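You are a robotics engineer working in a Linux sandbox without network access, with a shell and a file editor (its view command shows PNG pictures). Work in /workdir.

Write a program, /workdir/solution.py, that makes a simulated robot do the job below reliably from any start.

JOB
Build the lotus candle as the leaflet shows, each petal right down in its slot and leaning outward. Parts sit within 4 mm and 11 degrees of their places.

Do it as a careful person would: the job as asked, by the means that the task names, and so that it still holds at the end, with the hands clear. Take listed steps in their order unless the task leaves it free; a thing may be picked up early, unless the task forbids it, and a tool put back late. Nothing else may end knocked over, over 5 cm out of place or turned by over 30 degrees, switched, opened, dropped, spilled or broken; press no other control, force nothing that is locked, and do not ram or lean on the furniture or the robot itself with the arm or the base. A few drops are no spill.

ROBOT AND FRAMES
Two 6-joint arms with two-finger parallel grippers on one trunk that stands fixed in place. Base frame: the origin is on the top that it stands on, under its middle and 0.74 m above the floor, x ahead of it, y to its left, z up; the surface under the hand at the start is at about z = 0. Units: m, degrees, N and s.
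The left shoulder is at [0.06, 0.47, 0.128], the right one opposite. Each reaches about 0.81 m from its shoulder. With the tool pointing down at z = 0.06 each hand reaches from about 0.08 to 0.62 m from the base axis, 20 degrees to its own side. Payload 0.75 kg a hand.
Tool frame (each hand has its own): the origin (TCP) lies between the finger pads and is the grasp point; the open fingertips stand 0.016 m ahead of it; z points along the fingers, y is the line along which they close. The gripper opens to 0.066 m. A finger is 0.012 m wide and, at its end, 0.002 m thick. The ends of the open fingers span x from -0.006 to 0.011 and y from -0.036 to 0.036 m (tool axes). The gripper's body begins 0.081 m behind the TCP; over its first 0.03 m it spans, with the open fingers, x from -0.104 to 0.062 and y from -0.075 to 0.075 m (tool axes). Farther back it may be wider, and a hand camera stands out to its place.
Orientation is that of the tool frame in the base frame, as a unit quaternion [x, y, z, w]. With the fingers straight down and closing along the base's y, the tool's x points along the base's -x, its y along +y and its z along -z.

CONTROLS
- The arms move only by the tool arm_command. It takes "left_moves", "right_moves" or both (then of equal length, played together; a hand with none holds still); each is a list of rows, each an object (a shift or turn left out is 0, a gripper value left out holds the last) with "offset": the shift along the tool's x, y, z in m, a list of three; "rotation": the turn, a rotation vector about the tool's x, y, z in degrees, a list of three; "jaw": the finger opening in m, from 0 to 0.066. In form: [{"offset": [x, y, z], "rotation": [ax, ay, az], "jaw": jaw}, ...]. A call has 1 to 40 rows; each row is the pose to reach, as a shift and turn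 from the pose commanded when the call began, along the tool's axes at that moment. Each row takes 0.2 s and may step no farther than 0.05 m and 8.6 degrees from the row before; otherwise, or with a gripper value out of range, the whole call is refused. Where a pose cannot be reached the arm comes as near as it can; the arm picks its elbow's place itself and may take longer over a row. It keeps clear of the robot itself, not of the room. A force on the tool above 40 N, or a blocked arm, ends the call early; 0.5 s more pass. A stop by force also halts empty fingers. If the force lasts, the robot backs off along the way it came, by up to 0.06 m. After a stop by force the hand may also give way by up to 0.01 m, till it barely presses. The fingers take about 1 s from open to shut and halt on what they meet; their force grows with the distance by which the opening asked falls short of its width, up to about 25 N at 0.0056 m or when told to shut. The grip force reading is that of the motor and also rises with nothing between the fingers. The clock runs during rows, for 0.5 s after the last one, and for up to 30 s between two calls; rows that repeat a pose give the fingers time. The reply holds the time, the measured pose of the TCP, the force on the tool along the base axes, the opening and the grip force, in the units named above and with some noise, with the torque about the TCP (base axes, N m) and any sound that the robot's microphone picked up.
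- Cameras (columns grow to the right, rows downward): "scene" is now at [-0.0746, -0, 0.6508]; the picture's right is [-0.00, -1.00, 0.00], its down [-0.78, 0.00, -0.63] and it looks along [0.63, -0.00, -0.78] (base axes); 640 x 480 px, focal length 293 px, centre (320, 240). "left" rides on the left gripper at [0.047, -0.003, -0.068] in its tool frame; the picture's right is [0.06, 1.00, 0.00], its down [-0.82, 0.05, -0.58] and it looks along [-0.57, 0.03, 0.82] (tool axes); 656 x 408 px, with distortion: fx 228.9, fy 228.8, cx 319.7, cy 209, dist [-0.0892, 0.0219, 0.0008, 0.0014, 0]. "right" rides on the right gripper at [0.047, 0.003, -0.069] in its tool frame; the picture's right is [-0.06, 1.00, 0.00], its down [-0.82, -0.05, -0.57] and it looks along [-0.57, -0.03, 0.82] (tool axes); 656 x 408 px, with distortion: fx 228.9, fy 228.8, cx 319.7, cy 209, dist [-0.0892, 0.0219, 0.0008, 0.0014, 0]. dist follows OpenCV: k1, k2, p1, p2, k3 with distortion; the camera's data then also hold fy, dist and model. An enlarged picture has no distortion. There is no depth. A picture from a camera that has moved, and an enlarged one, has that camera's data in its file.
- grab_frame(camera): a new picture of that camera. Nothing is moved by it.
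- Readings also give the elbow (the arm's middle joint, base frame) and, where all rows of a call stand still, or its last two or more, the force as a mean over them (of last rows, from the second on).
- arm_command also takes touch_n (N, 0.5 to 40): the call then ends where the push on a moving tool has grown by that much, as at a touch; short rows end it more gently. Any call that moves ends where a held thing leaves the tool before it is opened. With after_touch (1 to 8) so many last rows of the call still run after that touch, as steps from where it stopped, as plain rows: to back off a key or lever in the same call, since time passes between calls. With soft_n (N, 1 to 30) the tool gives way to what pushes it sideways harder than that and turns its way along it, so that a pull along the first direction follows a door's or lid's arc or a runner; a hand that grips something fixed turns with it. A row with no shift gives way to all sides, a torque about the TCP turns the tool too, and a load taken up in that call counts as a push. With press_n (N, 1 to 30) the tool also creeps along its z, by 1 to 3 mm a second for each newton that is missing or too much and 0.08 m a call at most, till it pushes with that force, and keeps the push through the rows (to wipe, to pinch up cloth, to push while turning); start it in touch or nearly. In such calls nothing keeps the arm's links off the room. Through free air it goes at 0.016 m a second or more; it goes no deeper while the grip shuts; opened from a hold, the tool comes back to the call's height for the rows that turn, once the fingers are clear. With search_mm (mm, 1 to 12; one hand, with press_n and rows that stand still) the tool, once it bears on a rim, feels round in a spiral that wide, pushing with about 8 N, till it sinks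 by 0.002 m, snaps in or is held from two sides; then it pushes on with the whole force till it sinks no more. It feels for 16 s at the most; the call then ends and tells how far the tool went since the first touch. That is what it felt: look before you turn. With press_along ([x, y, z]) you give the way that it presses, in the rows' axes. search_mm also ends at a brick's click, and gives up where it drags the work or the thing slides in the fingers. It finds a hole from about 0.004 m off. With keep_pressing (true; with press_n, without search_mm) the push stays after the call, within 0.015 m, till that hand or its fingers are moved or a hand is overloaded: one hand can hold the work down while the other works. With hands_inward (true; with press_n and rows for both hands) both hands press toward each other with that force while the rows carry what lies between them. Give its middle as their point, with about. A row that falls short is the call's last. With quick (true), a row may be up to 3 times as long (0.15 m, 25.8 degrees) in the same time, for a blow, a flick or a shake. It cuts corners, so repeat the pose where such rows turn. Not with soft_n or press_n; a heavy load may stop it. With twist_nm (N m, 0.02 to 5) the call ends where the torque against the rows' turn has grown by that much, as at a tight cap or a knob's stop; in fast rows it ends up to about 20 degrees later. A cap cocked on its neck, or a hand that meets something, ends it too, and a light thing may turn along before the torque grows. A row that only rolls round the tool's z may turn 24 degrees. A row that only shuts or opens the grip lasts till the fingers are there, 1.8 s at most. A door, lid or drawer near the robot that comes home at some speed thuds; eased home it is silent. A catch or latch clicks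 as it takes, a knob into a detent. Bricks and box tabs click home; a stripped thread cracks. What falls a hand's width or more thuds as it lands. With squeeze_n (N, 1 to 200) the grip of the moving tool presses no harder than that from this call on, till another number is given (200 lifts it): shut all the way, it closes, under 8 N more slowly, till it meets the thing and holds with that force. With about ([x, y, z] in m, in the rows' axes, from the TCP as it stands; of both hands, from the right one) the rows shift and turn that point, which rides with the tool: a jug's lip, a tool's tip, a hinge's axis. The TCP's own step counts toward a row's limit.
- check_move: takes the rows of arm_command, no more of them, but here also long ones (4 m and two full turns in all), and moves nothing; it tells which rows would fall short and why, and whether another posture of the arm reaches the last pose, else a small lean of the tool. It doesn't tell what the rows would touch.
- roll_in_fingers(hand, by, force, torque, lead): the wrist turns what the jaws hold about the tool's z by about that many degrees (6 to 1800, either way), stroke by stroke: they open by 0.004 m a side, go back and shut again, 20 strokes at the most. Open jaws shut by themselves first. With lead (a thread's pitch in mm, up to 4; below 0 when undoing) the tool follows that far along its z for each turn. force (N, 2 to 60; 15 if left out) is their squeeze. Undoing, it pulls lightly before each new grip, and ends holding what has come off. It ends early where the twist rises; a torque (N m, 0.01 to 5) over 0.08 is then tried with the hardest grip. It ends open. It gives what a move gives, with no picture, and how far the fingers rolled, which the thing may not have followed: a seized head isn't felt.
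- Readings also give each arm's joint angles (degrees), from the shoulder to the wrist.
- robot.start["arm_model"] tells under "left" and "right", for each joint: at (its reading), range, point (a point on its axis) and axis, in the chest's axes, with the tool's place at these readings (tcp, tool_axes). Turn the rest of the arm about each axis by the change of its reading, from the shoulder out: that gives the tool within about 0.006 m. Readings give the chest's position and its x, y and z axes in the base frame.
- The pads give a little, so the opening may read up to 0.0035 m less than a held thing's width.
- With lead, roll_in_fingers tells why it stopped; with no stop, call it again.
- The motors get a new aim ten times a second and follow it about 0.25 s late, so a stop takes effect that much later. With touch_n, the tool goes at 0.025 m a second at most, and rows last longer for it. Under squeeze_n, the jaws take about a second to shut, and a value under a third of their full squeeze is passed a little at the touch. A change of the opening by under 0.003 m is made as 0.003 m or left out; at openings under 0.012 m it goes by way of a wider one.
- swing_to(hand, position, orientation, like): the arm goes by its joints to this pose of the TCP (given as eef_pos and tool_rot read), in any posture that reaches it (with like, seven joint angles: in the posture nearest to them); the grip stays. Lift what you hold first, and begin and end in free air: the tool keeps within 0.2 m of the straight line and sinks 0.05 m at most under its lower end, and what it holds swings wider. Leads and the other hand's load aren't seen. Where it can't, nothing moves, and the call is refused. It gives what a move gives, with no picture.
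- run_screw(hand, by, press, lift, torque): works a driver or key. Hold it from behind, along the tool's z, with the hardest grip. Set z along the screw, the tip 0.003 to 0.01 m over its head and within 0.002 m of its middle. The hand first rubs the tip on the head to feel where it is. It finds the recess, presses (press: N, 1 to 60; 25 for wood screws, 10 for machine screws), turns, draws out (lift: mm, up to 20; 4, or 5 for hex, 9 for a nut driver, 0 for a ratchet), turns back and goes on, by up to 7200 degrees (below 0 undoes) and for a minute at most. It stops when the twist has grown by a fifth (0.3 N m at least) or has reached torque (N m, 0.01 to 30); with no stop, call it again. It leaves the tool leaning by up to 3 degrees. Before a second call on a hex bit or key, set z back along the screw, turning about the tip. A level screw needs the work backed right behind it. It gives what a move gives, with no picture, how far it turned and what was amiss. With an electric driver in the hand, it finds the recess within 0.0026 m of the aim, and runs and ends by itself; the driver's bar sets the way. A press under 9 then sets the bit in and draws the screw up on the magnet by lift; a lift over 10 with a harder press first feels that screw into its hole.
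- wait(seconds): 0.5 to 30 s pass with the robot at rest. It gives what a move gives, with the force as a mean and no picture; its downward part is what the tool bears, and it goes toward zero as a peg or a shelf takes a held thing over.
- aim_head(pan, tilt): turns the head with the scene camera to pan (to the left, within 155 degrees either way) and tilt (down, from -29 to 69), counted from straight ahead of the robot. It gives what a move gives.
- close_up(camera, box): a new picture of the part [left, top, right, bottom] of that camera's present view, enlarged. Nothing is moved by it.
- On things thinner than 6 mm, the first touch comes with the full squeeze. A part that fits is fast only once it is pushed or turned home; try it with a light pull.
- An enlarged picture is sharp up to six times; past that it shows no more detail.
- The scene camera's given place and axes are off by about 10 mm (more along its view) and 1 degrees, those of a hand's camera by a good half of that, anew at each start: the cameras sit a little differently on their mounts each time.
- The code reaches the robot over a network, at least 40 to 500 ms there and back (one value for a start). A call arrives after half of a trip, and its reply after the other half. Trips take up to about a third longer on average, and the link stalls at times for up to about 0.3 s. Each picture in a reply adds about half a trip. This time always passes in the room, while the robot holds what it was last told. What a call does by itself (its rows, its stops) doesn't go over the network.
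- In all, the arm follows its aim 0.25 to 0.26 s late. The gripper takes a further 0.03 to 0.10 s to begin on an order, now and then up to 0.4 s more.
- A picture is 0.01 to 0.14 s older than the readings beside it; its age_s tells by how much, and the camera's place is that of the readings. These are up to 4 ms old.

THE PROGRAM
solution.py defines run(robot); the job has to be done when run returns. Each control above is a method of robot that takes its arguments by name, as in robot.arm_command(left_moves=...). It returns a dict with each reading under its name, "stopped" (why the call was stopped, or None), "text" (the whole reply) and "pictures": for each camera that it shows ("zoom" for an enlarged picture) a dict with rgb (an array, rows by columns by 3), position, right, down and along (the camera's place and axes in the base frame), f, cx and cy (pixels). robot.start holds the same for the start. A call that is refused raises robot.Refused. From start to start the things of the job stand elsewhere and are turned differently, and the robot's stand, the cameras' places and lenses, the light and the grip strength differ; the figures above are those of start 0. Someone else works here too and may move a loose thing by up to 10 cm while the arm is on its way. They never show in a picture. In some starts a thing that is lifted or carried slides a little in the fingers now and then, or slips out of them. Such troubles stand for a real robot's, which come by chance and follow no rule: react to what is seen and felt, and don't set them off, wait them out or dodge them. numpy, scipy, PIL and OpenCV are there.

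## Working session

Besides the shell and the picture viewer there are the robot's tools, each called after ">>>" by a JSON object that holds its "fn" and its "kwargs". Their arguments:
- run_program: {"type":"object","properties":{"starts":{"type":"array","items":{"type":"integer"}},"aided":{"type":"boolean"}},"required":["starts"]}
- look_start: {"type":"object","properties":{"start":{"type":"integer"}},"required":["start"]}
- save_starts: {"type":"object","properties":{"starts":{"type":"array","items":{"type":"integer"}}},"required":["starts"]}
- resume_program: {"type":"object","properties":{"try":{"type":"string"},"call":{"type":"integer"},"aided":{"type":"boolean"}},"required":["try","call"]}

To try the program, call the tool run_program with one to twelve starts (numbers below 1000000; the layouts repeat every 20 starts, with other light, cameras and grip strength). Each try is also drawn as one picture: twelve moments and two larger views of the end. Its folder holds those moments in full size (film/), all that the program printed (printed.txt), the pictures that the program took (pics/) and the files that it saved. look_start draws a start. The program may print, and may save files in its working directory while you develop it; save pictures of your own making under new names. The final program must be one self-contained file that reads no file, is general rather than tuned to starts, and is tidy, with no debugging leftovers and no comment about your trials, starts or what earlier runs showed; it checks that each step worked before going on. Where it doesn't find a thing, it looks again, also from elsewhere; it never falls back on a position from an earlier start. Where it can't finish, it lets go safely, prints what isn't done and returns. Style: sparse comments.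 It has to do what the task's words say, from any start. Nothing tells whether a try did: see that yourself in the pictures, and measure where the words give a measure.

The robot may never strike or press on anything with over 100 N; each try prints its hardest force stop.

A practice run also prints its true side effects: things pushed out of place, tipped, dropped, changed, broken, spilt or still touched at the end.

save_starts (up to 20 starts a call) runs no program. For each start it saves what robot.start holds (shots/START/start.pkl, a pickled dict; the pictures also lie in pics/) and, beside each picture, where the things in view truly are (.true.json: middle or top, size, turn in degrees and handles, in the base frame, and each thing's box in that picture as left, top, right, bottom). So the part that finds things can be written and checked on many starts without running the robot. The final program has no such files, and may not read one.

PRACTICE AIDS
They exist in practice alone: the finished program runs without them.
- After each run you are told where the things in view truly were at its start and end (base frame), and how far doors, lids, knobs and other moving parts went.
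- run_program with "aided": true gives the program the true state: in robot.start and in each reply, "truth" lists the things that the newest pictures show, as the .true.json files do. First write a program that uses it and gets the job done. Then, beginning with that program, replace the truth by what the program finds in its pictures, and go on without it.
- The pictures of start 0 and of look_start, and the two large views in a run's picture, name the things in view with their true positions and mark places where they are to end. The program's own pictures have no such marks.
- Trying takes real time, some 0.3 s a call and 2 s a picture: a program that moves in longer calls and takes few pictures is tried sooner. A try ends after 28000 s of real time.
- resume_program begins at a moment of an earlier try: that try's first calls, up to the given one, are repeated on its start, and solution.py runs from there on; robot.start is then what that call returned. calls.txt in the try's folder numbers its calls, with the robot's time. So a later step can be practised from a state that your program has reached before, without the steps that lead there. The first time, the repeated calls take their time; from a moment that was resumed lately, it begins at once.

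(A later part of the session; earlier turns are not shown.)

```bash
cd /workdir && cat src/eyes.py src/find.py
```

```text
# ---------------------------------------------------------------- taking and reading pictures

FINGER_MASK = stack([(16, -4, 8, 0, 2), (-38, -25, 21, 3.5, 24), (-50, -29, 29, 3.5, 27)])
BALL = unit(np.array([p for p in itertools.product((-1, 0, 1), repeat=3) if any(p)], float))
NAMES = {"blue": "blue petal", "pink": "pink petal", "white": "white petal", "wax": "candle"}
NEEDED = {"blue": 8, "pink": 6, "white": 4, "wax": 1}


@contextmanager
def covering(view, masks):
    """Hides those parts of the view for a while."""
    before = view.covered
    view.covered = before.copy()
    for mask in masks:
        view.covered |= cv2.dilate(mask, disc(3))
    try:
        yield
    finally:
        view.covered = before


def distance_to(view, part):
    return norm(part.middle - view.pose[:3, 3])


class Flower:
    """The base and what is seated in it, as one rigid model."""

    def __init__(self, model, room):
        self.model = model
        self.members = [(part.shape, inv(room.base) @ part.pose) for part in room.seated.values()]

    def outline(self, view, pose):
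        blue = [shape.rim(view, pose @ T)[1:] for shape, T in self.members if shape.kind == "blue"]
        if len(blue) < 4:
            return self.model.outline(view, pose)
        return *(np.vstack(column) for column in zip(*blue)), view.share("blue")

    def match(self, view, pose, reach, fine):
        found = []
        eye = apply(inv(pose), view.pose[:3, 3])
        with covering(view, []):
            for shape, T in sorted(self.members, key=lambda member: norm(apply(member[1], member[0].middle) - eye)):
                with shape.above(shape.depth + MM):
                    found.append(shape.match(view, pose @ T, reach, fine))
                found[-1].points = apply(T, found[-1].points)
                view.covered |= shape.mask(view, pose @ T)
            edges = self.model.match(view, pose, reach, fine)
        for name in ("points", "normals", "weights", "targets"):
            setattr(edges, name, np.concatenate([getattr(one, name) for one in found + [edges]]))
        return edges


class Eyes:
    def __init__(self, link, room):
        self.link, self.room = link, room
        self.model = BaseModel()
        self.head = link.robot.start["pictures"]["scene"]
        self.correction = np.eye(4)
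        self.cast = self.overview = None
        self.phantoms = []

    def zoom(self, camera, box):
        return self.link.call("close_up", camera=camera, box=[int(edge) for edge in box])["pictures"]["zoom"]

    def zoom_on(self, camera, picture, middle, radius):
        size = np.array(picture["rgb"].shape[1::-1])
        half = size * min(max(radius / size[1], 0.085), 0.5)
        corner = np.clip(middle - half, 0, size - 2 * half)
        return self.zoom(camera, np.r_[corner, corner + 2 * half])

    def scene(self):
        """The head camera's whole view, at twice its size."""
        h, w = np.array(self.head["rgb"].shape[:2]) // 2
        tiles = [[self.zoom("scene", [x, y, x + w, y + h]) for x in (0, w)] for y in (0, h)]
        picture = dict(tiles[0][0], rgb=np.vstack([np.hstack([tile["rgb"] for tile in row]) for row in tiles]))
        cast = rough_cast(picture["rgb"]) if self.cast is None else self.cast
        self.overview = View(picture, given_pose(picture) @ self.correction, cast)
        return self.overview

    def scene_at(self, point, radius, arm=None):
        """The head camera's view of what lies within radius of the point, with that arm covered."""
        scene = self.overview
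        ratio = self.head["f"] / scene.f
        picture = self.zoom_on("scene", self.head, scene.project(point) * ratio, radius * scene.scale(point) * ratio)
        view = View(picture, scene.pose, scene.cast)
        if arm:
            joints = [T[:3, 3] + BALL * 45 * MM for T in arm.kin.frames(arm.q)[1:5]]
            hand = apply(arm.pose, np.vstack([HAND_POINTS, finger_points(arm.opening)]))
            for points in (hand, np.vstack(joints[:2]), np.vstack(joints[1:])):
                view.cover(points)
        return view

    def hand(self, arm, point, radius, holding=False):
        """A hand camera's view of what lies within radius of the point, with the fingers covered."""
        whole = self.link.robot.start["pictures"][arm.side]
        local = apply(inv(arm.pose @ arm.mount), point)
        depth = max(local[2], 0.02)
        ideal = local[:2] / depth
        bent = ideal / (1 - whole["dist"][0] * (ideal @ ideal))
        picture = self.zoom_on(arm.side, whole, bent * whole["f"] + [whole["cx"], whole["cy"]], radius / depth * whole["f"])
        view = View(picture, arm.pose @ arm.mount, arm.cast, arm.read)
        for finger in both_sides(FINGER_MASK.reshape(-1, 3), arm.opening):
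            view.cover(apply(arm.pose, finger[finger[:, 0] > 0] if holding else finger))
        if self.room.behind_leaflet(point) * self.room.behind_leaflet(view.pose[:3, 3]) < 0:
            view.cover(apply(self.room.leaflet, LEAFLET.points))
        view.covered = cv2.dilate(view.covered, disc(2))
        return view

    def masks(self, view, parts):
        ahead = inv(view.pose)
        return [part.shape.mask(view, part.pose) for part in parts if apply(ahead, part.middle)[2] > 0.04]

    def in_front(self, view, part):
        """Masks of the other parts that hide this one or would be taken for it."""
        return self.masks(view, [other for other in self.room.parts if other is not part and (
            other.shape is part.shape or distance_to(view, other) < distance_to(view, part))])

    def fit_part(self, view, part, prior, reaches, sunk=False):
        shape = part.shape
        with covering(view, self.in_front(view, part)), shape.above(shape.depth + MM if sunk else -1):
            fit = align(shape, [view], prior.pose, prior, reaches)
            fit.score *= min(1.0, filling(shape, view, fit.pose) / 0.7)
        return fit

    def fit_slots(self, view):
        """The base as a hand camera sees it, by its free slots and its rim."""
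        self.model.filled = set(self.room.seated)
        prior = Prior(self.room.base, [3, 3, 2], 0.5)
        with covering(view, self.masks(view, self.room.parts)):
            return align(self.model, [view], prior.pose, prior, [3, 2, 2, 1, 1, 0.6, 0.6, 0.4, 0.4])

    def fit_flower(self, view, guess, turns, reach):
        self.model.filled = set(self.room.seated)
        flower = Flower(self.model, self.room)
        tries = sorted((slide(flower, view, guess @ rz(angle * DEG), reach) for angle in turns), key=lambda t: -t[1])
        return max((align(flower, [view], pose, Prior(pose, [10, 10, 1], [0.3, 0.3, 5]), [5, 4, 3, 2, 1.5, 1, 0.6])
                    for pose, _ in tries[:3]), key=lambda fit: fit.score)

    def base_in_place(self, arm):
        """Whether that hand's camera, or else the head's, shows the base about where it was."""
        middle = self.room.base[:3, 3] + [0, 0, 0.035]
        for look in (lambda: self.hand(arm, middle, 0.1), lambda: self.scene_at(middle, 0.13, arm)):
            fit = self.fit_flower(look(), self.room.base, [0], 5)
            if fit.score > 0.45 and fit.count > 40:
                far, turned = gap(self.room.base, levelled(fit.pose))
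                if far > 2.5 * MM or turned > 1.5 * DEG:
                    self.room.move_base(levelled(fit.pose))
                return True
        return False

    def identify(self, views, shape, point):
        """The part of that shape near the point, as these hand views show it, or None."""
        room = self.room
        for i, rack in enumerate(room.racks):
            if np.abs(apply(inv(rack), point)[:2]).max() < 0.16:
                with ExitStack() as hiding:
                    for view in views:
                        hiding.enter_context(covering(view, self.masks(view, room.parts)))
                    room.racks[i] = align(RACK, views, rack, level_prior(rack, 2, 0.5), [4, 3, 2, 1.5]).pose
        best, top = None, 0.52
        for finder in [Finder(view, shape, room, room.parts) for view in views]:
            for anchor in sorted(finder.anchors(), key=lambda anchor: norm(anchor - finder.view.project(point)))[:2]:
                part, score = finder.part_at(anchor, views, 0.85) if top < 0.7 else (None, 0.0)
                if score > top:
                    best, top = part, score
        if best and not best.racked and not room.slot_of(best):
            best.pose = room.settled(best, finder.fit(best.pose, False, True, views).pose)
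        if best:
            best.examined = True
        return best

    def sight_base(self):
        """The scene, and the bare base as it shows there; the head turns if it must."""
        for pan in (None, 25, -25):
            if pan is not None:
                self.link.call("aim_head", pan=pan, tilt=50)
            scene = self.scene()
            spot = spot_base(scene)
            if spot is not None:
                close = self.scene_at(spot + [0, 0, 0.03], 0.125)
                fit = fit_base(self.model, close, shift(*spot), range(-90, 90, 6), 20)
                if fit.score > 0.45:
                    scene.cast = self.cast = self.model.colour_cast(close, fit.pose)
                    scene.shares.clear()
                    return scene, fit.pose
        raise Trouble("the base is not in sight")

    def anchor(self, scene, seen, base):
        """Corrects the head camera's pose so that the base, as seen, comes to lie at its true place."""
        corrected = base @ inv(seen) @ scene.pose
        self.correction = self.correction @ inv(scene.pose) @ corrected
        scene.pose, self.room.base = corrected, base

    def track_base(self, scene):
        """Follows the base if it has been moved."""
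        base = self.room.base
        fit = self.fit_flower(self.scene_at(base[:3, 3] + [0, 0, 0.04], 0.13), base, [0], 4)
        if fit.score < 0.5:
            guesses = [self.fit_flower(scene, base, range(-20, 21, 10), 120).pose[:3, 3], spot_base(scene)]
            for spot in (spot for spot in guesses if spot is not None and fit.score < 0.5):
                close = self.scene_at(spot + [0, 0, 0.04], 0.15)
                again = self.fit_flower(close, on_floor(*spot[:2], heading(base)), range(-42, 43, 6), 30)
                fit = max(fit, again, key=lambda one: one.score)
        if fit.score < 0.35:
            raise Trouble("the base is not in sight")
        if norm(fit.pose[:2, 3] - base[:2, 3]) > 1.5 * MM or abs(wrap(heading(fit.pose) - heading(base))) > DEG:
            self.room.move_base(levelled(fit.pose))

    def still_seated(self, view):
        """Frees the slots whose parts do not show in them."""
        for part in list(self.room.seated.values()):
            nearer = [other for other in self.room.parts if distance_to(view, other) < distance_to(view, part)]
            with covering(view, self.masks(view, nearer)):
                inside = outline_points(part.shape, view, part.pose)
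                if view.shows(inside).mean() > 0.25 and filling(part.shape, view, part.pose) < 0.35:
                    self.room.parts.remove(part)

    def missed(self, part):
        """How often such a part has been looked for in vain at its place."""
        return sum(other.shape is part.shape and norm(other.middle - part.middle) < 0.02 for other in self.phantoms)

    def adopt(self, part):
        """Adds a part that has been found; one that stands right in a free slot counts as seated."""
        part.slot = self.room.slot_of(part)
        self.room.parts.append(part)

    def survey(self):
        """Finds everything anew; the arms must be out of the way."""
        room, scene = self.room, self.scene()
        self.track_base(scene)
        room.racks = find_racks(scene) or room.racks
        if room.seated:
            self.still_seated(self.scene_at(room.base[:3, 3] + [0, 0, 0.05], 0.13))
        earlier, room.parts = room.parts, list(room.seated.values())
        for kind, shape in SHAPES.items():
            wanted = NEEDED[kind] - sum(slot[0] == kind for slot in room.seated)
            found = Finder(scene, shape, room, room.seated.values()).parts() if wanted else []
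            real = [(part, score) for part, score in found if self.missed(part) < (4 if score > 0.6 else 1)]
            for part, _ in sorted(real, key=lambda pair: -pair[1])[:wanted]:
                near = [old for old in earlier if old.shape is shape and norm(old.middle - part.middle) < 0.02]
                part.failures = max([old.failures for old in near], default=0)
                same = [old for old in near if old.examined and not old.slot and gap(old.pose, part.pose)[1] < 15 * DEG
                        and norm((old.middle - part.middle)[:2]) < 6 * MM]
                room.parts.append(same[0] if same else part)
        room.clutter = 0.0


# ---------------------------------------------------------------- finding things in pictures

def patches(mask):
    """The mask's connected patches, largest first."""
    count, labels, stats, _ = cv2.connectedComponentsWithStats(mask.astype(np.uint8))
    for label in 1 + np.argsort(-stats[1:, cv2.CC_STAT_AREA])[:60]:
        x, y, w, h, _ = stats[label]
        yield np.argwhere(labels[y:y + h, x:x + w] == label)[:, ::-1] + [x, y]


def on_table(point, inside=0.0):
    half_width = 0.6 if point[0] > 0.12 else 0.5
    return -0.14 + inside < point[0] < 0.76 - inside and abs(point[1]) < half_width - inside


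def area_of(view, pixels, z):
    point = view.on_level(pixels.mean(0), z)
    return point, len(pixels) / view.scale(point) ** 2


def spot_base(view):
    """Roughly where the green of the base is, or None."""
    green = cv2.morphologyEx((view.share("green") > 0.6).astype(np.uint8), cv2.MORPH_OPEN, disc(1))
    paler = view.rgb[..., 1] > 60
    for pixels in patches(cv2.morphologyEx(green * paler, cv2.MORPH_CLOSE, disc(int(view.f / 50)))):
        point, area = area_of(view, pixels, 0.035)
        if on_table(point) and 0.003 < area < 0.04:
            return point * [1, 1, 0]
    return None


def fit_base(model, view, guess, turns, reach):
    """The best fit of the base, turned from the guess by one of the angles and shifted by up to reach (mm)."""
    tries = sorted((slide(model, view, guess @ rz(angle * DEG), reach) for angle in turns), key=lambda t: -t[1])
    reaches = [r for r in (8, 6, 6, 5, 4, 3, 2, 1.5, 1, 0.6, 0.4) if r <= reach / 2]
    return max((align(model, [view], pose, Prior(pose, 20, 6), reaches) for pose, _ in tries[:3]), key=lambda f: f.score)


def level_prior(pose, mm, degrees, frame=None):
    return Prior(pose, [mm, mm, 0.3], [0.2, 0.2, degrees], frame)


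def find_racks(view):
    racks = []
    wood = cv2.morphologyEx((view.share("wood") > 0.5).astype(np.uint8), cv2.MORPH_OPEN, disc(2))
    for pixels in patches(wood):
        point, area = area_of(view, pixels, RACK_TOP)
        if on_table(point) and 0.008 < area < 0.07:
            plan = view.on_level(pixels, RACK_TOP)[:, :2] / MM
            centre, _, angle = cv2.minAreaRect(plan.astype(np.float32))
            pose = shift(*np.array(centre) * MM) @ rz(angle * DEG)
            fit = align(RACK, [view], pose, level_prior(pose, 30, 15), [20, 14, 10, 6, 4, 2, 1.5])
            if fit.score > 0.35:
                racks.append(fit.pose)
    return racks


def find_leaflet(view, base):
    pose, score = shift(base[0, 3] + 0.22, base[1, 3]), 0.0
    for step, count, reach in [(6, 6, 160), (2, 3, 25), (0.7, 3, 6)]:
        tries = [slide(LEAFLET, view, pose @ rz(i * step * DEG), reach) for i in range(-count, count + 1)]
        pose, score = max(tries, key=lambda t: t[1])
    return pose if score > 0.12 else None


def outline_points(shape, view, pose):
    corners = view.project(shape.corners, pose)
    zoom = 60 / max(np.ptp(corners, axis=(0, 1)).max(), 1)
    origin = corners.min((0, 1))
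    inner = cv2.erode(shape.draw((corners - origin) * zoom + 2, (65, 65)), disc(1))
    return (np.argwhere(inner)[:, ::-1] - 2) / zoom + origin


def filling(shape, view, pose):
    """The share of the silhouette that has the shape's colour."""
    inside = outline_points(shape, view, pose)
    inside = inside[view.shows(inside) & ~view.hides(inside, view.depth(apply(pose, shape.middle)) + 8 * MM)]
    return float(np.mean(view.read(view.share(shape.kind), inside) > 0.4)) if len(inside) > 10 else 0.0


def foot_hidden(shape, view, pose):
    """Whether the rack's wood shows where the lowest part of the shape should."""
    upper = shape.draw(view.project(np.maximum(shape.corners, [-1, -1, 8 * MM]), pose), view.covered.shape)
    foot = cv2.erode(shape.mask(view, pose), disc(2)) > (upper | view.covered)
    return foot.sum() > 30 and view.share("wood")[foot].sum() > 1.5 * view.share(shape.kind)[foot].sum()


class Finder:
    """Explains the patches of one colour in a view by poses of the shape."""

    cell = 1.5 * MM

    def __init__(self, view, shape, room, known):
        self.view, self.shape, self.room = view, shape, room
        self.floor, self.tops = room.floor(0.0), room.floor(0.0)
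        for part in known:
            self.tops.add_points(apply(part.pose, part.shape.skin), 1)
        colour = cv2.morphologyEx((view.share(shape.kind) > 0.5).astype(np.uint8), cv2.MORPH_OPEN, disc(1))
        self.image = colour.astype(np.float32) * 2 - 1
        self.image[view.covered > 0] = 0
        if room.leaflet is not None and room.behind_leaflet(view.pose[:3, 3]) < 0:
            self.image[view.hull(apply(room.leaflet, LEAFLET.points)) > 0] = 0
        for part in known:
            self.explain(part.shape, part.pose, 2.5)
        view.learn(known)
        self.image[(view.known < 9) & (self.image < 0)] = -0.2

    def explain(self, shape, pose, rim):
        reach = int(rim * MM * self.view.scale(pose[:3, 3]) + 0.5)
        hidden = cv2.dilate(shape.mask(self.view, pose), disc(min(max(reach, 1), 12))) > 0
        self.image[hidden & (self.image > 0)] = 0

    def anchors(self):
        """The thickest points of the unexplained patches, thickest first."""
        depth = cv2.distanceTransform((self.image > 0).astype(np.uint8), cv2.DIST_L2, 3)
        for pixels in patches(self.image > 0):
            point, area = area_of(self.view, pixels, 0.02)
            thick = depth[pixels[:, 1], pixels[:, 0]]
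            if on_table(point) and 1.5e-4 < area < 0.012 and thick.max() > 2.5 * MM * self.view.scale(point):
                yield pixels[thick.argmax()].astype(float)

    def families(self, anchor):
        """Groups of trial poses, each with whether it stands in a slot and whether it is free to tilt."""
        shape, point = self.shape, self.view.on_level(anchor, 0.03)
        turned = [rz(angle * DEG) for angle in range(0, 360, 15)]
        for rack in self.room.racks if shape.kind in RINGS else []:
            if np.abs(apply(inv(rack), point)[:2]).max() < 0.125:
                stands = [rz(heading(rack) + i * 90 * DEG) @ ry(shape.lean) for i in range(4)]
                yield [shape.resting(T, RACK_FLOOR) for T in stands], True, False
        seats = [self.room.seat(slot) for slot in self.room.free_slots(shape.kind)] if self.room.over_base(point) else []
        if seats:
            yield [shift(z=seat[2, 3]) @ rz(heading(seat)) @ ry(shape.lean) for seat in seats], True, False
        around = self.floor.at(self.view.on_level(anchor, 0.015) + circle(12) * 0.02)
        levels = sorted({float(around.min()), float(min(around.max(), TIERS[-1][1]))})
        yield [shape.resting(T @ ry(pitch), z) for T in turned for pitch in shape.flat for z in levels], False, False
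        tips = [rz(2 * math.pi * i / n) @ rx(angle * DEG) @ rz(-2 * math.pi * i / n)
                for angle, n in ((22, 6), (45, 8), (70, 10)) for i in range(n)]
        for level in [sum(levels) / len(levels)] + [0.03, 0.045, 0.06, 0.01] * self.room.over_base(point):
            yield [shape.resting(T @ tip @ ry(pitch), level)
                   for T in turned[::2] for tip in tips for pitch in shape.flat], False, True

    def best_poses(self, anchor, trials, count):
        view, shape = self.view, self.shape
        step = self.cell * view.scale(view.on_level(anchor, 0.02))
        half, play = 38, 14
        line = np.arange(-half - play, half + play + 1) * step
        grid = anchor + np.stack(np.meshgrid(line, line), -1)
        crop = view.read(self.image, grid) * view.shows(grid)
        ranked = []
        for trial in trials:
            centre = apply(trial, shape.cloud).mean(0)
            pose = moved(trial, view.on_level(anchor, centre[2]) - centre)
            inside = shape.draw((view.project(shape.corners, pose) - anchor) / step + half, (2 * half + 1,) * 2)
            template = 1.5 * inside.astype(np.float32) - 0.5 * cv2.dilate(inside, disc(2)).astype(np.float32)
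            _, score, _, place = cv2.minMaxLoc(cv2.matchTemplate(crop, template, cv2.TM_CCORR))
            goal = view.on_level(anchor + (np.array(place) - play) * step, centre[2])
            ranked.append((score, moved(trial, goal - centre)))
        chosen = []
        for _, pose in sorted(ranked, key=lambda t: -t[0]):
            if len(chosen) < count and all(gap(pose, other)[1] > 28 * DEG for other in chosen):
                chosen.append(pose)
        return chosen

    def fit(self, pose, sunk, free, views):
        shape = self.shape
        frame = shift(*apply(pose, shape.middle))
        prior = Prior(pose, 12, 20, frame) if free else Prior(pose, [12, 12, 1], [1, 1, 15], frame)
        with shape.above(shape.depth + MM if sunk else -1):
            fit = align(shape, views, pose, prior, [8, 6, 4, 3, 2, 1.5, 1, 0.6][0 if free else 2:])
            if len(views) == 2:
                a, b = (align(shape, [view], fit.pose, Prior(fit.pose, 3, 2, frame), [3, 2, 1, 0.6]) for view in views)
                far, turned = gap(a.pose @ shift(*shape.middle), b.pose @ shift(*shape.middle))
                score = (a.score + b.score) / 2 - max(far / (10 * MM) - 0.4, 0) - max(turned / (20 * DEG) - 0.2, 0)
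                if score > fit.score:
                    fit.pose, fit.score = blend(a.pose, b.pose, 0.5), score
        fit.score *= np.mean([filling(shape, view, fit.pose) for view in views]) / (0.85 if sunk else 1)
        return fit

    def rate(self, pose, sunk, free, views):
        """The part fitted from that pose on, and its score, which is lower if it floats or sinks in."""
        fit = self.fit(pose, sunk, free, views)
        points = apply(fit.pose, self.shape.cloud)
        over_floor, over_all = (np.percentile(points[:, 2] - h.at(points), 3) * (not sunk) for h in (self.floor, self.tops))
        score = fit.score - 0.05 * free - 20 * max(-over_floor - 3 * MM, 0) - 5 * max(over_all - 6 * MM, 0)
        return Part(self.shape, fit.pose, sunk and not self.room.over_base(fit.pose[:3, 3])), score

    def part_at(self, anchor, views, enough):
        """The part that fits best there, and its score."""
        found = [(None, 0.0)]
        for trials, sunk, free in self.families(anchor):
            poses = self.best_poses(anchor, trials, 1 if sunk else 6 if free else 3)
            found += [self.rate(pose, sunk, free, views) for pose in poses]
            found.sort(key=lambda pair: -pair[1])
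            if found[0][1] > enough:
                return found[0]
        found += [self.rate(part.pose @ flip, False, True, views)
                  for part, _ in found[:2] if part for flip in self.shape.flips]
        return max(found, key=lambda pair: pair[1])

    def parts(self):
        found = []
        for _ in range(24):
            anchor = next(self.anchors(), None)
            if anchor is None:
                break
            part, score = self.part_at(anchor, [self.view], 0.72)
            if score > 0.3:
                found.append((part, score))
                self.explain(part.shape, part.pose, 3)
            reach = int(14 * MM * self.view.scale(self.view.on_level(anchor, 0.02)))
            cv2.circle(self.image, tuple(anchor.astype(int)), reach, 0.0, -1)
        return found
```

```bash
cd /workdir && cat src/shape.py src/room.py
```

```text
# ---------------------------------------------------------------- shapes

# Sections from the foot of the tab to the tip, in mm. Rows: outward, up, half width, half thickness, belly.
SECTIONS = {
    "blue": [[0, 0, 0, 1.2, 2.9, 6.0, 9.3, 12.7, 16.2, 19.9, 23.6, 27.3, 30.9, 34.5, 37.7, 40.4],
             [0, 0.8, 13.5, 18.4, 21.5, 24.9, 28.0, 31.0, 33.9, 36.6, 39.3, 41.9, 44.7, 47.5, 50.9, 54.7],
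             [7.3, 8, 8, 11.3, 13.9, 16.7, 18.8, 20.3, 20.5, 20.4, 18.9, 17.1, 14.4, 10.4, 5.6, 0.7],
             [1.8, 2.5, 2.5, 1.85, 1.55, 1.5, 1.45, 1.45, 1.4, 1.35, 1.3, 1.3, 1.25, 1.2, 1.2, 1.15],
             [0, 0, 0, 0.3, 1.3, 2.0, 2.6, 3.1, 3.3, 3.3, 2.9, 2.4, 1.7, 0.9, 0.3, 0]],
    "pink": [[0, 0, 0, 0.2, 0.8, 2.5, 4.3, 6.4, 8.6, 11.1, 13.6, 16.1, 18.6, 21.1, 23.1, 24.8],
             [0, 0.8, 13.6, 16.8, 19.8, 23.9, 27.9, 31.8, 35.6, 39.2, 42.9, 46.5, 50.2, 53.7, 57.7, 61.8],
             [7.3, 8, 8, 9.6, 11.5, 14.2, 16.6, 18.0, 18.5, 18.5, 17.3, 15.6, 13.2, 9.6, 5.1, 0.7],
             [1.8, 2.5, 2.5, 1.9, 1.65, 1.6, 1.55, 1.55, 1.5, 1.5, 1.45, 1.45, 1.4, 1.35, 1.35, 1.3],
             [0, 0, 0, 0.2, 1.0, 1.6, 2.2, 2.7, 2.8, 2.8, 2.5, 2.0, 1.4, 0.8, 0.2, 0]],
    "white": [[0, 0, 0, 0, 0.1, 0.7, 1.3, 2.1, 3.0, 4.0, 5.1, 6.2, 7.4, 8.6, 9.4, 10.2],
              [0, 0.8, 13.6, 16.8, 19.7, 23.5, 27.4, 31.1, 34.9, 38.7, 42.4, 46.1, 49.7, 53.4, 57.2, 61.0],
              [7.3, 8, 8, 8.6, 9.9, 12.2, 14.0, 15.3, 15.55, 15.5, 14.5, 13.1, 11.1, 7.9, 4.3, 0.7],
              [1.8, 2.5, 2.5, 2.0, 1.8, 1.75, 1.7, 1.65, 1.6, 1.55, 1.5, 1.45, 1.4, 1.35, 1.3, 1.2],
              [0, 0, 0, 0.2, 0.8, 1.3, 1.8, 2.2, 2.25, 2.25, 2.0, 1.6, 1.2, 0.6, 0.2, 0]],
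}


class Shape:
    """A body swept through convex sections, matched to pictures by its silhouette."""

    def __init__(self, kind, corners, spacing, joints=None):
        self.kind = kind
        C = self.corners = corners
        self.pieces = [slice(a, b + 1) for a, b in zip(joints, joints[1:])] if joints else [slice(None)]
        after = np.roll(C, -1, 1)
        faces = unit(np.cross(after[1:] - C[:-1], C[1:] - after[:-1]))
        lids = unit(np.cross(C[[0, -1]], after[[0, -1]]).sum(1, keepdims=True)) * np.ones((C.shape[1], 1))
        caps = np.vstack([-lids[:1], faces, lids[1:]])
        starts = np.vstack([C[:-1], C]).reshape(-1, 3)
        ends = np.vstack([C[1:], after]).reshape(-1, 3)
        normals = np.stack([np.vstack([np.roll(faces, 1, 1), caps[:-1]]), np.vstack([faces, caps[1:]])], 2)
        counts = np.maximum(np.round(np.linalg.norm(ends - starts, axis=1) / spacing), 1).astype(int)
        owner = np.repeat(np.arange(len(counts)), counts)
        share = np.concatenate([(np.arange(n) + 0.5) / n for n in counts])
        self.points = starts[owner] + (ends - starts)[owner] * share[:, None]
        self.tangents = unit(ends - starts)[owner]
        self.normals = normals.reshape(-1, 2, 3)[owner]
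        self.lowest = -1.0

    @contextmanager
    def above(self, height):
        """Leaves out what lies below that height, as hidden in a slot."""
        self.lowest = height
        try:
            yield
        finally:
            self.lowest = -1.0

    def draw(self, pixels, shape):
        image = np.zeros(shape, np.uint8)
        at = np.round(pixels.clip(-4000, 4000) * 16).astype(np.int32)
        for piece in self.pieces:
            cv2.fillConvexPoly(image, cv2.convexHull(at[piece].reshape(-1, 2)), 1, shift=4)
        return image

    def mask(self, view, pose):
        return self.draw(view.project(self.corners, pose), view.covered.shape)

    def rim(self, view, pose):
        """Indices, pixels and normals of the points on the silhouette."""
        sight = self.points - apply(inv(pose), view.pose[:3, 3])
        facing = np.einsum("ijk,ik->ij", self.normals, sight)
        index = np.flatnonzero((facing[:, 0] * facing[:, 1] < 0) & (self.points[:, 2] > self.lowest))
        at, normals = view.across(pose, self.points[index], self.tangents[index], self.normals[index].sum(1))
        corners = view.project(self.corners, pose)
        zoom = 200 / max(np.ptp(corners, axis=(0, 1)).max(), 1)
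        origin = corners.min((0, 1)) - 5 / zoom
        probe = np.round((at - origin) * zoom + 2 * normals).astype(int).clip(0, 211)
        keep = self.draw((corners - origin) * zoom, (212, 212))[probe[:, 1], probe[:, 0]] == 0
        keep &= view.shows(at + 3 * normals) & view.shows(at - 3 * normals)
        keep &= ~view.hides(at - 2 * normals, view.depth(apply(pose, self.points[index])) + 3 * MM)
        return index[keep], at[keep], normals[keep]

    def outline(self, view, pose):
        return *self.rim(view, pose)[1:], view.share(self.kind)

    def match(self, view, pose, reach, fine):
        index, at, normals = self.rim(view, pose)
        steps = search_steps(reach)
        half = max(1.0, steps[1] - steps[0])
        share = view.share(self.kind)
        drop = view.profile(share, at, normals, steps - half - 1) - view.profile(share, at, normals, steps + half + 1)
        inner, outer = (view.profile(view.rgb, at, normals, steps + side * 0.7 * half) for side in (-1, 1))
        contrast = np.linalg.norm(outer - inner, axis=-1)
        if fine:
            offsets, high = best_step(contrast * (drop > 0.3), steps)
            weights = np.clip(high / 12 - 0.3, 0, 1)
        else:
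            offsets, high = best_step(np.maximum(drop, 0) * contrast / (contrast + 10), steps)
            weights = np.clip(high * 2 - 0.2, 0, 1)
        return Edges(view, self.points[index], at, normals, offsets, weights)


class Body(Shape):
    """A shape that is picked up. A grip site is a point, the half width there and its depth in the fingers."""

    def __init__(self, kind, corners, spacing, joints, sites):
        super().__init__(kind, corners, spacing, joints)
        self.sites = sites
        self.middle = sites[0][0]
        self.cloud, self.skin = surface(corners, 4 * MM), surface(corners, 1.2 * MM)

    def resting(self, turned, level=0.0):
        """The pose, turned like that, with the middle over the origin and the lowest point on the level."""
        pose = turned @ shift(*-self.middle)
        return moved(pose, [0, 0, level - apply(pose, self.corners)[..., 2].min()])

    def settles(self, pose):
        """The pitch at which it comes to rest when it is let go like that."""
        return self.flat[1] if pose[2, 0] > 0.5 else self.rest


class Petal(Body):
    """Its frame stands at the foot of the tab: z up the tab, x the way that the blade leans."""

    turns = [np.eye(4)]
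    depth = 12.7 * MM
    lean = 3.5 * DEG

    def __init__(self, kind):
        x, z, wide, thick, belly = np.array(SECTIONS[kind], float) * MM
        spine = np.c_[x, 0 * x, z]
        along = unit(np.diff(spine, axis=0))
        along = unit(np.vstack([along[:1], along]) + np.vstack([along, along[-1:]]))
        back = along[:, ::-1] * [1, 0, -1]
        depths = np.outer(thick, [-1, 1, 1, 1, 1, -1]) + np.outer(belly, [0, 0, 1, 1, 0, 0])
        sides = np.outer(wide, [-1, -1, -0.4, 0.4, 1, 1])
        corners = spine[:, None] + back[:, None] * depths[..., None] + sides[..., None] * [0, 1, 0]
        sites = [((spine[8] + spine[9]) / 2, wide[8], 6 * MM), (np.array([0, 0, 5 * MM]), wide[1], 9 * MM)]
        super().__init__(kind, corners, 2 * MM, [0, 2, 3, 4, 5, 12, 15], sites)
        heel, tip = corners[1, 1], corners[-1, 1]
        self.face_up = math.atan2(tip[2] - heel[2], tip[0] - heel[0])
        self.face_down = -math.pi + math.atan2(along[7, 2], along[7, 0])
        self.flat = [self.face_up, self.face_down]
        weight = spine[7] + back[7] * MM
        self.upright = (-math.atan2(weight[0], weight[2]), math.pi - math.atan2(*(spine[-1] - weight)[[0, 2]]))
        self.rest = self.face_up
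        self.needs_upending = self.rest > 75 * DEG
        blade = shift(*self.middle) @ ry(math.atan2(along[8, 0], along[8, 2]))
        self.flips = [blade @ turn(axis, math.pi) @ inv(blade) for axis in range(3)]


class Candle(Body):
    turns = [rz(angle * DEG) for angle in range(0, 360, 15)]
    depth = 13.2 * MM
    lean = 0.0
    height = 70.7 * MM
    flat = [0.0, 90 * DEG]
    upright = (0.0, 0.0)
    rest = 0.0
    flips = []
    needs_upending = False

    def __init__(self):
        rings = [(13.4, 0), (15.5, 2.1), (15.5, 68.6), (13.4, 70.7)]
        corners = np.array([circle(32) * radius + [0, 0, z] for radius, z in rings]) * MM
        super().__init__("wax", corners, 3 * MM, None, [(np.array([0, 0, 58 * MM]), 15.5 * MM, 5 * MM)])


def surface(corners, spacing):
    """Points all over a swept body, about that far apart."""
    def steps(a, b):
        count = int(np.linalg.norm(b - a, axis=-1).max() / spacing) + 1
        return [a + (b - a) * i / count for i in range(count)]

    lids = [np.broadcast_to(section.mean(0), section.shape) for section in corners[[0, -1]]]
    sections = [lids[0], *corners, lids[1]]
    rings = [ring for a, b in zip(sections, sections[1:]) for ring in steps(a, b)]
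    points = np.array([p for ring in rings for a, b in zip(ring, np.roll(ring, -1, 0)) for p in steps(a, b)])
    return points[np.unique(np.round(points / (0.5 * spacing)), axis=0, return_index=True)[1]]


def stack(sections):
    """Corners from rectangles (mm), each given as z, x from, x to, y from, y to."""
    return np.array([[[a, c, z], [b, c, z], [b, d, z], [a, d, z]] for z, a, b, c, d in sections]) * MM


SHAPES = {"blue": Petal("blue"), "pink": Petal("pink"), "white": Petal("white"), "wax": Candle()}
RACK_TOP, RACK_FLOOR = 20 * MM, 8 * MM
RACK = Shape("wood", stack([(z, -105, 105, -105, 105) for z in (0, RACK_TOP / MM)]), 6 * MM)
LEAFLET = Shape("paper", stack([(0, 0, 4, -211, 211), (262, 151, 155, -211, 211)]), 10 * MM)


# ---------------------------------------------------------------- the hand and what it must clear

FINGER = stack([(16, -4, 8, 0, 2), (0, -8.5, 12.5, 0.8, 8), (-38, -26, 23, 3, 25), (-50, -31, 31, 3, 29),
                (-70, -27, 27, 3, 33)])
FINGER_POINTS = surface(FINGER, 5.5 * MM)
HAND_POINTS = np.vstack([surface(stack([(low, *plan), (high, *plan)]), 10 * MM) for low, high, *plan in [
    (-104, -68, -41, 35, -81, 81), (-100, -65, 35, 67, -16, 16), (-140, -92, -112, -41, -30, 30),
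    (-240, -104, -38, 38, -38, 38)]])
PAD_MIDDLE, FINGERTIP = 2 * MM, 16 * MM


def both_sides(points, opening):
    points = points + [0, opening / 2, 0]
    return np.stack([points, points * [1, -1, 1]])


def finger_points(opening):
    return both_sides(FINGER_POINTS, opening).reshape(-1, 3)


class Part:
    """A petal or the candle. It stands in a rack or in a slot of the base, or else it is loose."""

    def __init__(self, shape, pose, racked=False):
        self.shape, self.pose, self.racked = shape, pose, racked
        self.slot = None
        self.examined = False
        self.failures = 0

    @property
    def middle(self):
        return apply(self.pose, self.shape.middle)


class Heights:
    """The top of whatever stands at each millimetre of the table."""

    corner = np.array([-0.3, -0.85])
    size = np.array([1200, 1700])

    def __init__(self, grid=None):
        self.grid = np.zeros(self.size[::-1], np.float32) if grid is None else grid

    def cells(self, points):
        return ((points[..., :2] - self.corner) / MM + 0.5).astype(np.int32).clip(0, self.size - 1)

    def at(self, points):
        cells = self.cells(np.asarray(points))
        return self.grid[cells[..., 1], cells[..., 0]]

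    def clearance(self, points):
        return (points[..., 2] - self.at(points)).min(-1)

    def grown(self, margin):
        size = 2 * int(margin / MM) + 1
        grid = cv2.dilate(self.grid, np.ones((size, size), np.uint8))
        return Heights(grid + np.float32(margin) * (grid > 0))

    def window(self, cells, rim):
        low, high = np.maximum(cells.min(0) - rim, 0), cells.max(0) + rim + 1
        return self.grid[low[1]:high[1], low[0]:high[0]], cells - low

    def add_prism(self, outline, top):
        window, cells = self.window(self.cells(outline), 0)
        np.maximum(window, cv2.fillConvexPoly(np.zeros_like(window), cells, top), out=window)

    def add_points(self, points, grow):
        window, cells = self.window(self.cells(points), grow)
        layer = np.zeros_like(window)
        np.maximum.at(layer, (cells[:, 1], cells[:, 0]), points[:, 2] + grow * MM)
        np.maximum(window, cv2.dilate(layer, disc(grow)), out=window)


class Room:
    def __init__(self, shoulders):
        self.shoulders = shoulders
        self.base = self.leaflet = None
        self.racks, self.parts = [], []
        self.vain = []  # tool poses from which a grip has failed
        self.clutter = 62 * MM

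    @property
    def seated(self):
        return {part.slot: part for part in self.parts if part.slot}

    def seat(self, slot, base=None):
        """Where the foot of a part belongs."""
        return (self.base if base is None else base) @ slot_pose(*slot) @ shift(z=-SHAPES[slot[0]].depth)

    @staticmethod
    def sits(pose, seat, height):
        """Whether a part stands upright in that seat, at most that far above it."""
        miss = inv(seat) @ pose
        return norm(miss[:2, 3]) < 3 * MM and -4 * MM < miss[2, 3] < height and tilt(miss) < 9 * DEG

    def over_base(self, point, beyond=0.0):
        return norm((point - self.base[:3, 3])[:2]) < TIERS[0][0] + beyond

    def free_slots(self, kind):
        return [(kind, i) for i in range(RINGS[kind][0] if kind in RINGS else 1) if (kind, i) not in self.seated]

    def slot_of(self, part):
        for slot in self.free_slots(part.shape.kind):
            facing = slot[0] == "wax" or gap(self.seat(slot), part.pose)[1] < 10 * DEG
            if facing and self.sits(part.pose, self.seat(slot), 2 * MM):
                return slot
        return None

    @staticmethod
    def settled(part, pose):
        """The pose, brought down or up onto the table or a rack where it nearly lies on one."""
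        if part.racked:
            return pose
        lowest = apply(pose, part.shape.corners)[..., 2].min()
        level = min((0.0, RACK_TOP), key=lambda z: abs(z - lowest))
        return moved(pose, [0, 0, level - lowest]) if abs(level - lowest) < 3.5 * MM else pose

    def behind_leaflet(self, points):
        """How far the points lie behind the plane of the leaning leaflet."""
        if self.leaflet is None:
            return np.full(np.shape(points)[:-1], -NEVER)
        return apply(inv(self.leaflet), points) @ unit(np.cross([0, 1, 0], LEAFLET.corners[1, 0] - LEAFLET.corners[0, 0]))

    def out_from_under(self, points):
        """The sideways shift that frees these points from under the leaflet."""
        behind = points[self.behind_leaflet(points) > 4 * MM]
        if not len(behind):
            return np.zeros(3)
        x, y, _ = apply(inv(self.leaflet), behind).T
        back, half, _ = LEAFLET.corners[1, 2]
        far = half + 10 * MM - np.abs(y).min() if x.min() < back + 0.02 else 0.0
        return self.leaflet[:3, 1] * np.sign(y.mean()) * max(far, 0.0)

    def move_base(self, base):
        for part in self.seated.values():
            part.pose = base @ inv(self.base) @ part.pose
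        self.base = base

    def floor(self, grow=2 * MM):
        """Heights of what a part may lie on, widened by grow."""
        heights = Heights()
        for radius, top in TIERS:
            heights.add_prism(apply(self.base, circle(48) * (radius + grow)), top)
        for rack in self.racks:
            heights.add_prism(apply(rack, RACK.corners[0] + np.sign(RACK.corners[0]) * grow), RACK_TOP)
        for radius, top in [(55 * MM, 0.12), (34 * MM, 1.0)]:
            heights.add_prism(circle(24) * (radius + grow), top)
        for shoulder in self.shoulders:
            heights.add_prism(apply(rz(22.5 * DEG), circle(8) * (112 * MM + grow)) + shoulder, 14 * MM)
            heights.add_prism(stack([(0, -260, 0, -70, 70)])[0] + shoulder, 0.08)
            for radius, top in [(70 * MM, 0.09), (48 * MM, 0.2)]:
                heights.add_prism(circle(24) * (radius + grow) + shoulder, top)
        return heights

    def heights(self, without=None, grow=2 * MM):
        """Heights of everything; until the table has been surveyed, clutter is taken to stand all over it."""
        heights = Heights(np.maximum(self.floor(grow).grid, self.clutter, dtype=np.float32))
        back, half, top = LEAFLET.corners[1, 2]
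        for share in np.linspace(0.01, 1, 60) if self.leaflet is not None else []:
            plan = np.array([[share * back - 10 * MM - 2 * grow, half + 2 * grow, 0], [back + 0.02, half + 2 * grow, 0]])
            heights.add_prism(apply(self.leaflet, np.vstack([plan, plan[::-1] * [1, -1, 1]])), share * top + grow)
        for part in self.parts:
            if part is not without:
                doubt = 0 if part.slot or part.examined else 2
                heights.add_points(apply(part.pose, part.shape.skin), max(round(grow / MM), 1) + doubt)
                if part.shape.kind == "wax":
                    heights.add_points(apply(part.pose, [[0, 0, part.shape.height + 10 * MM]]), 5)
        return heights
```

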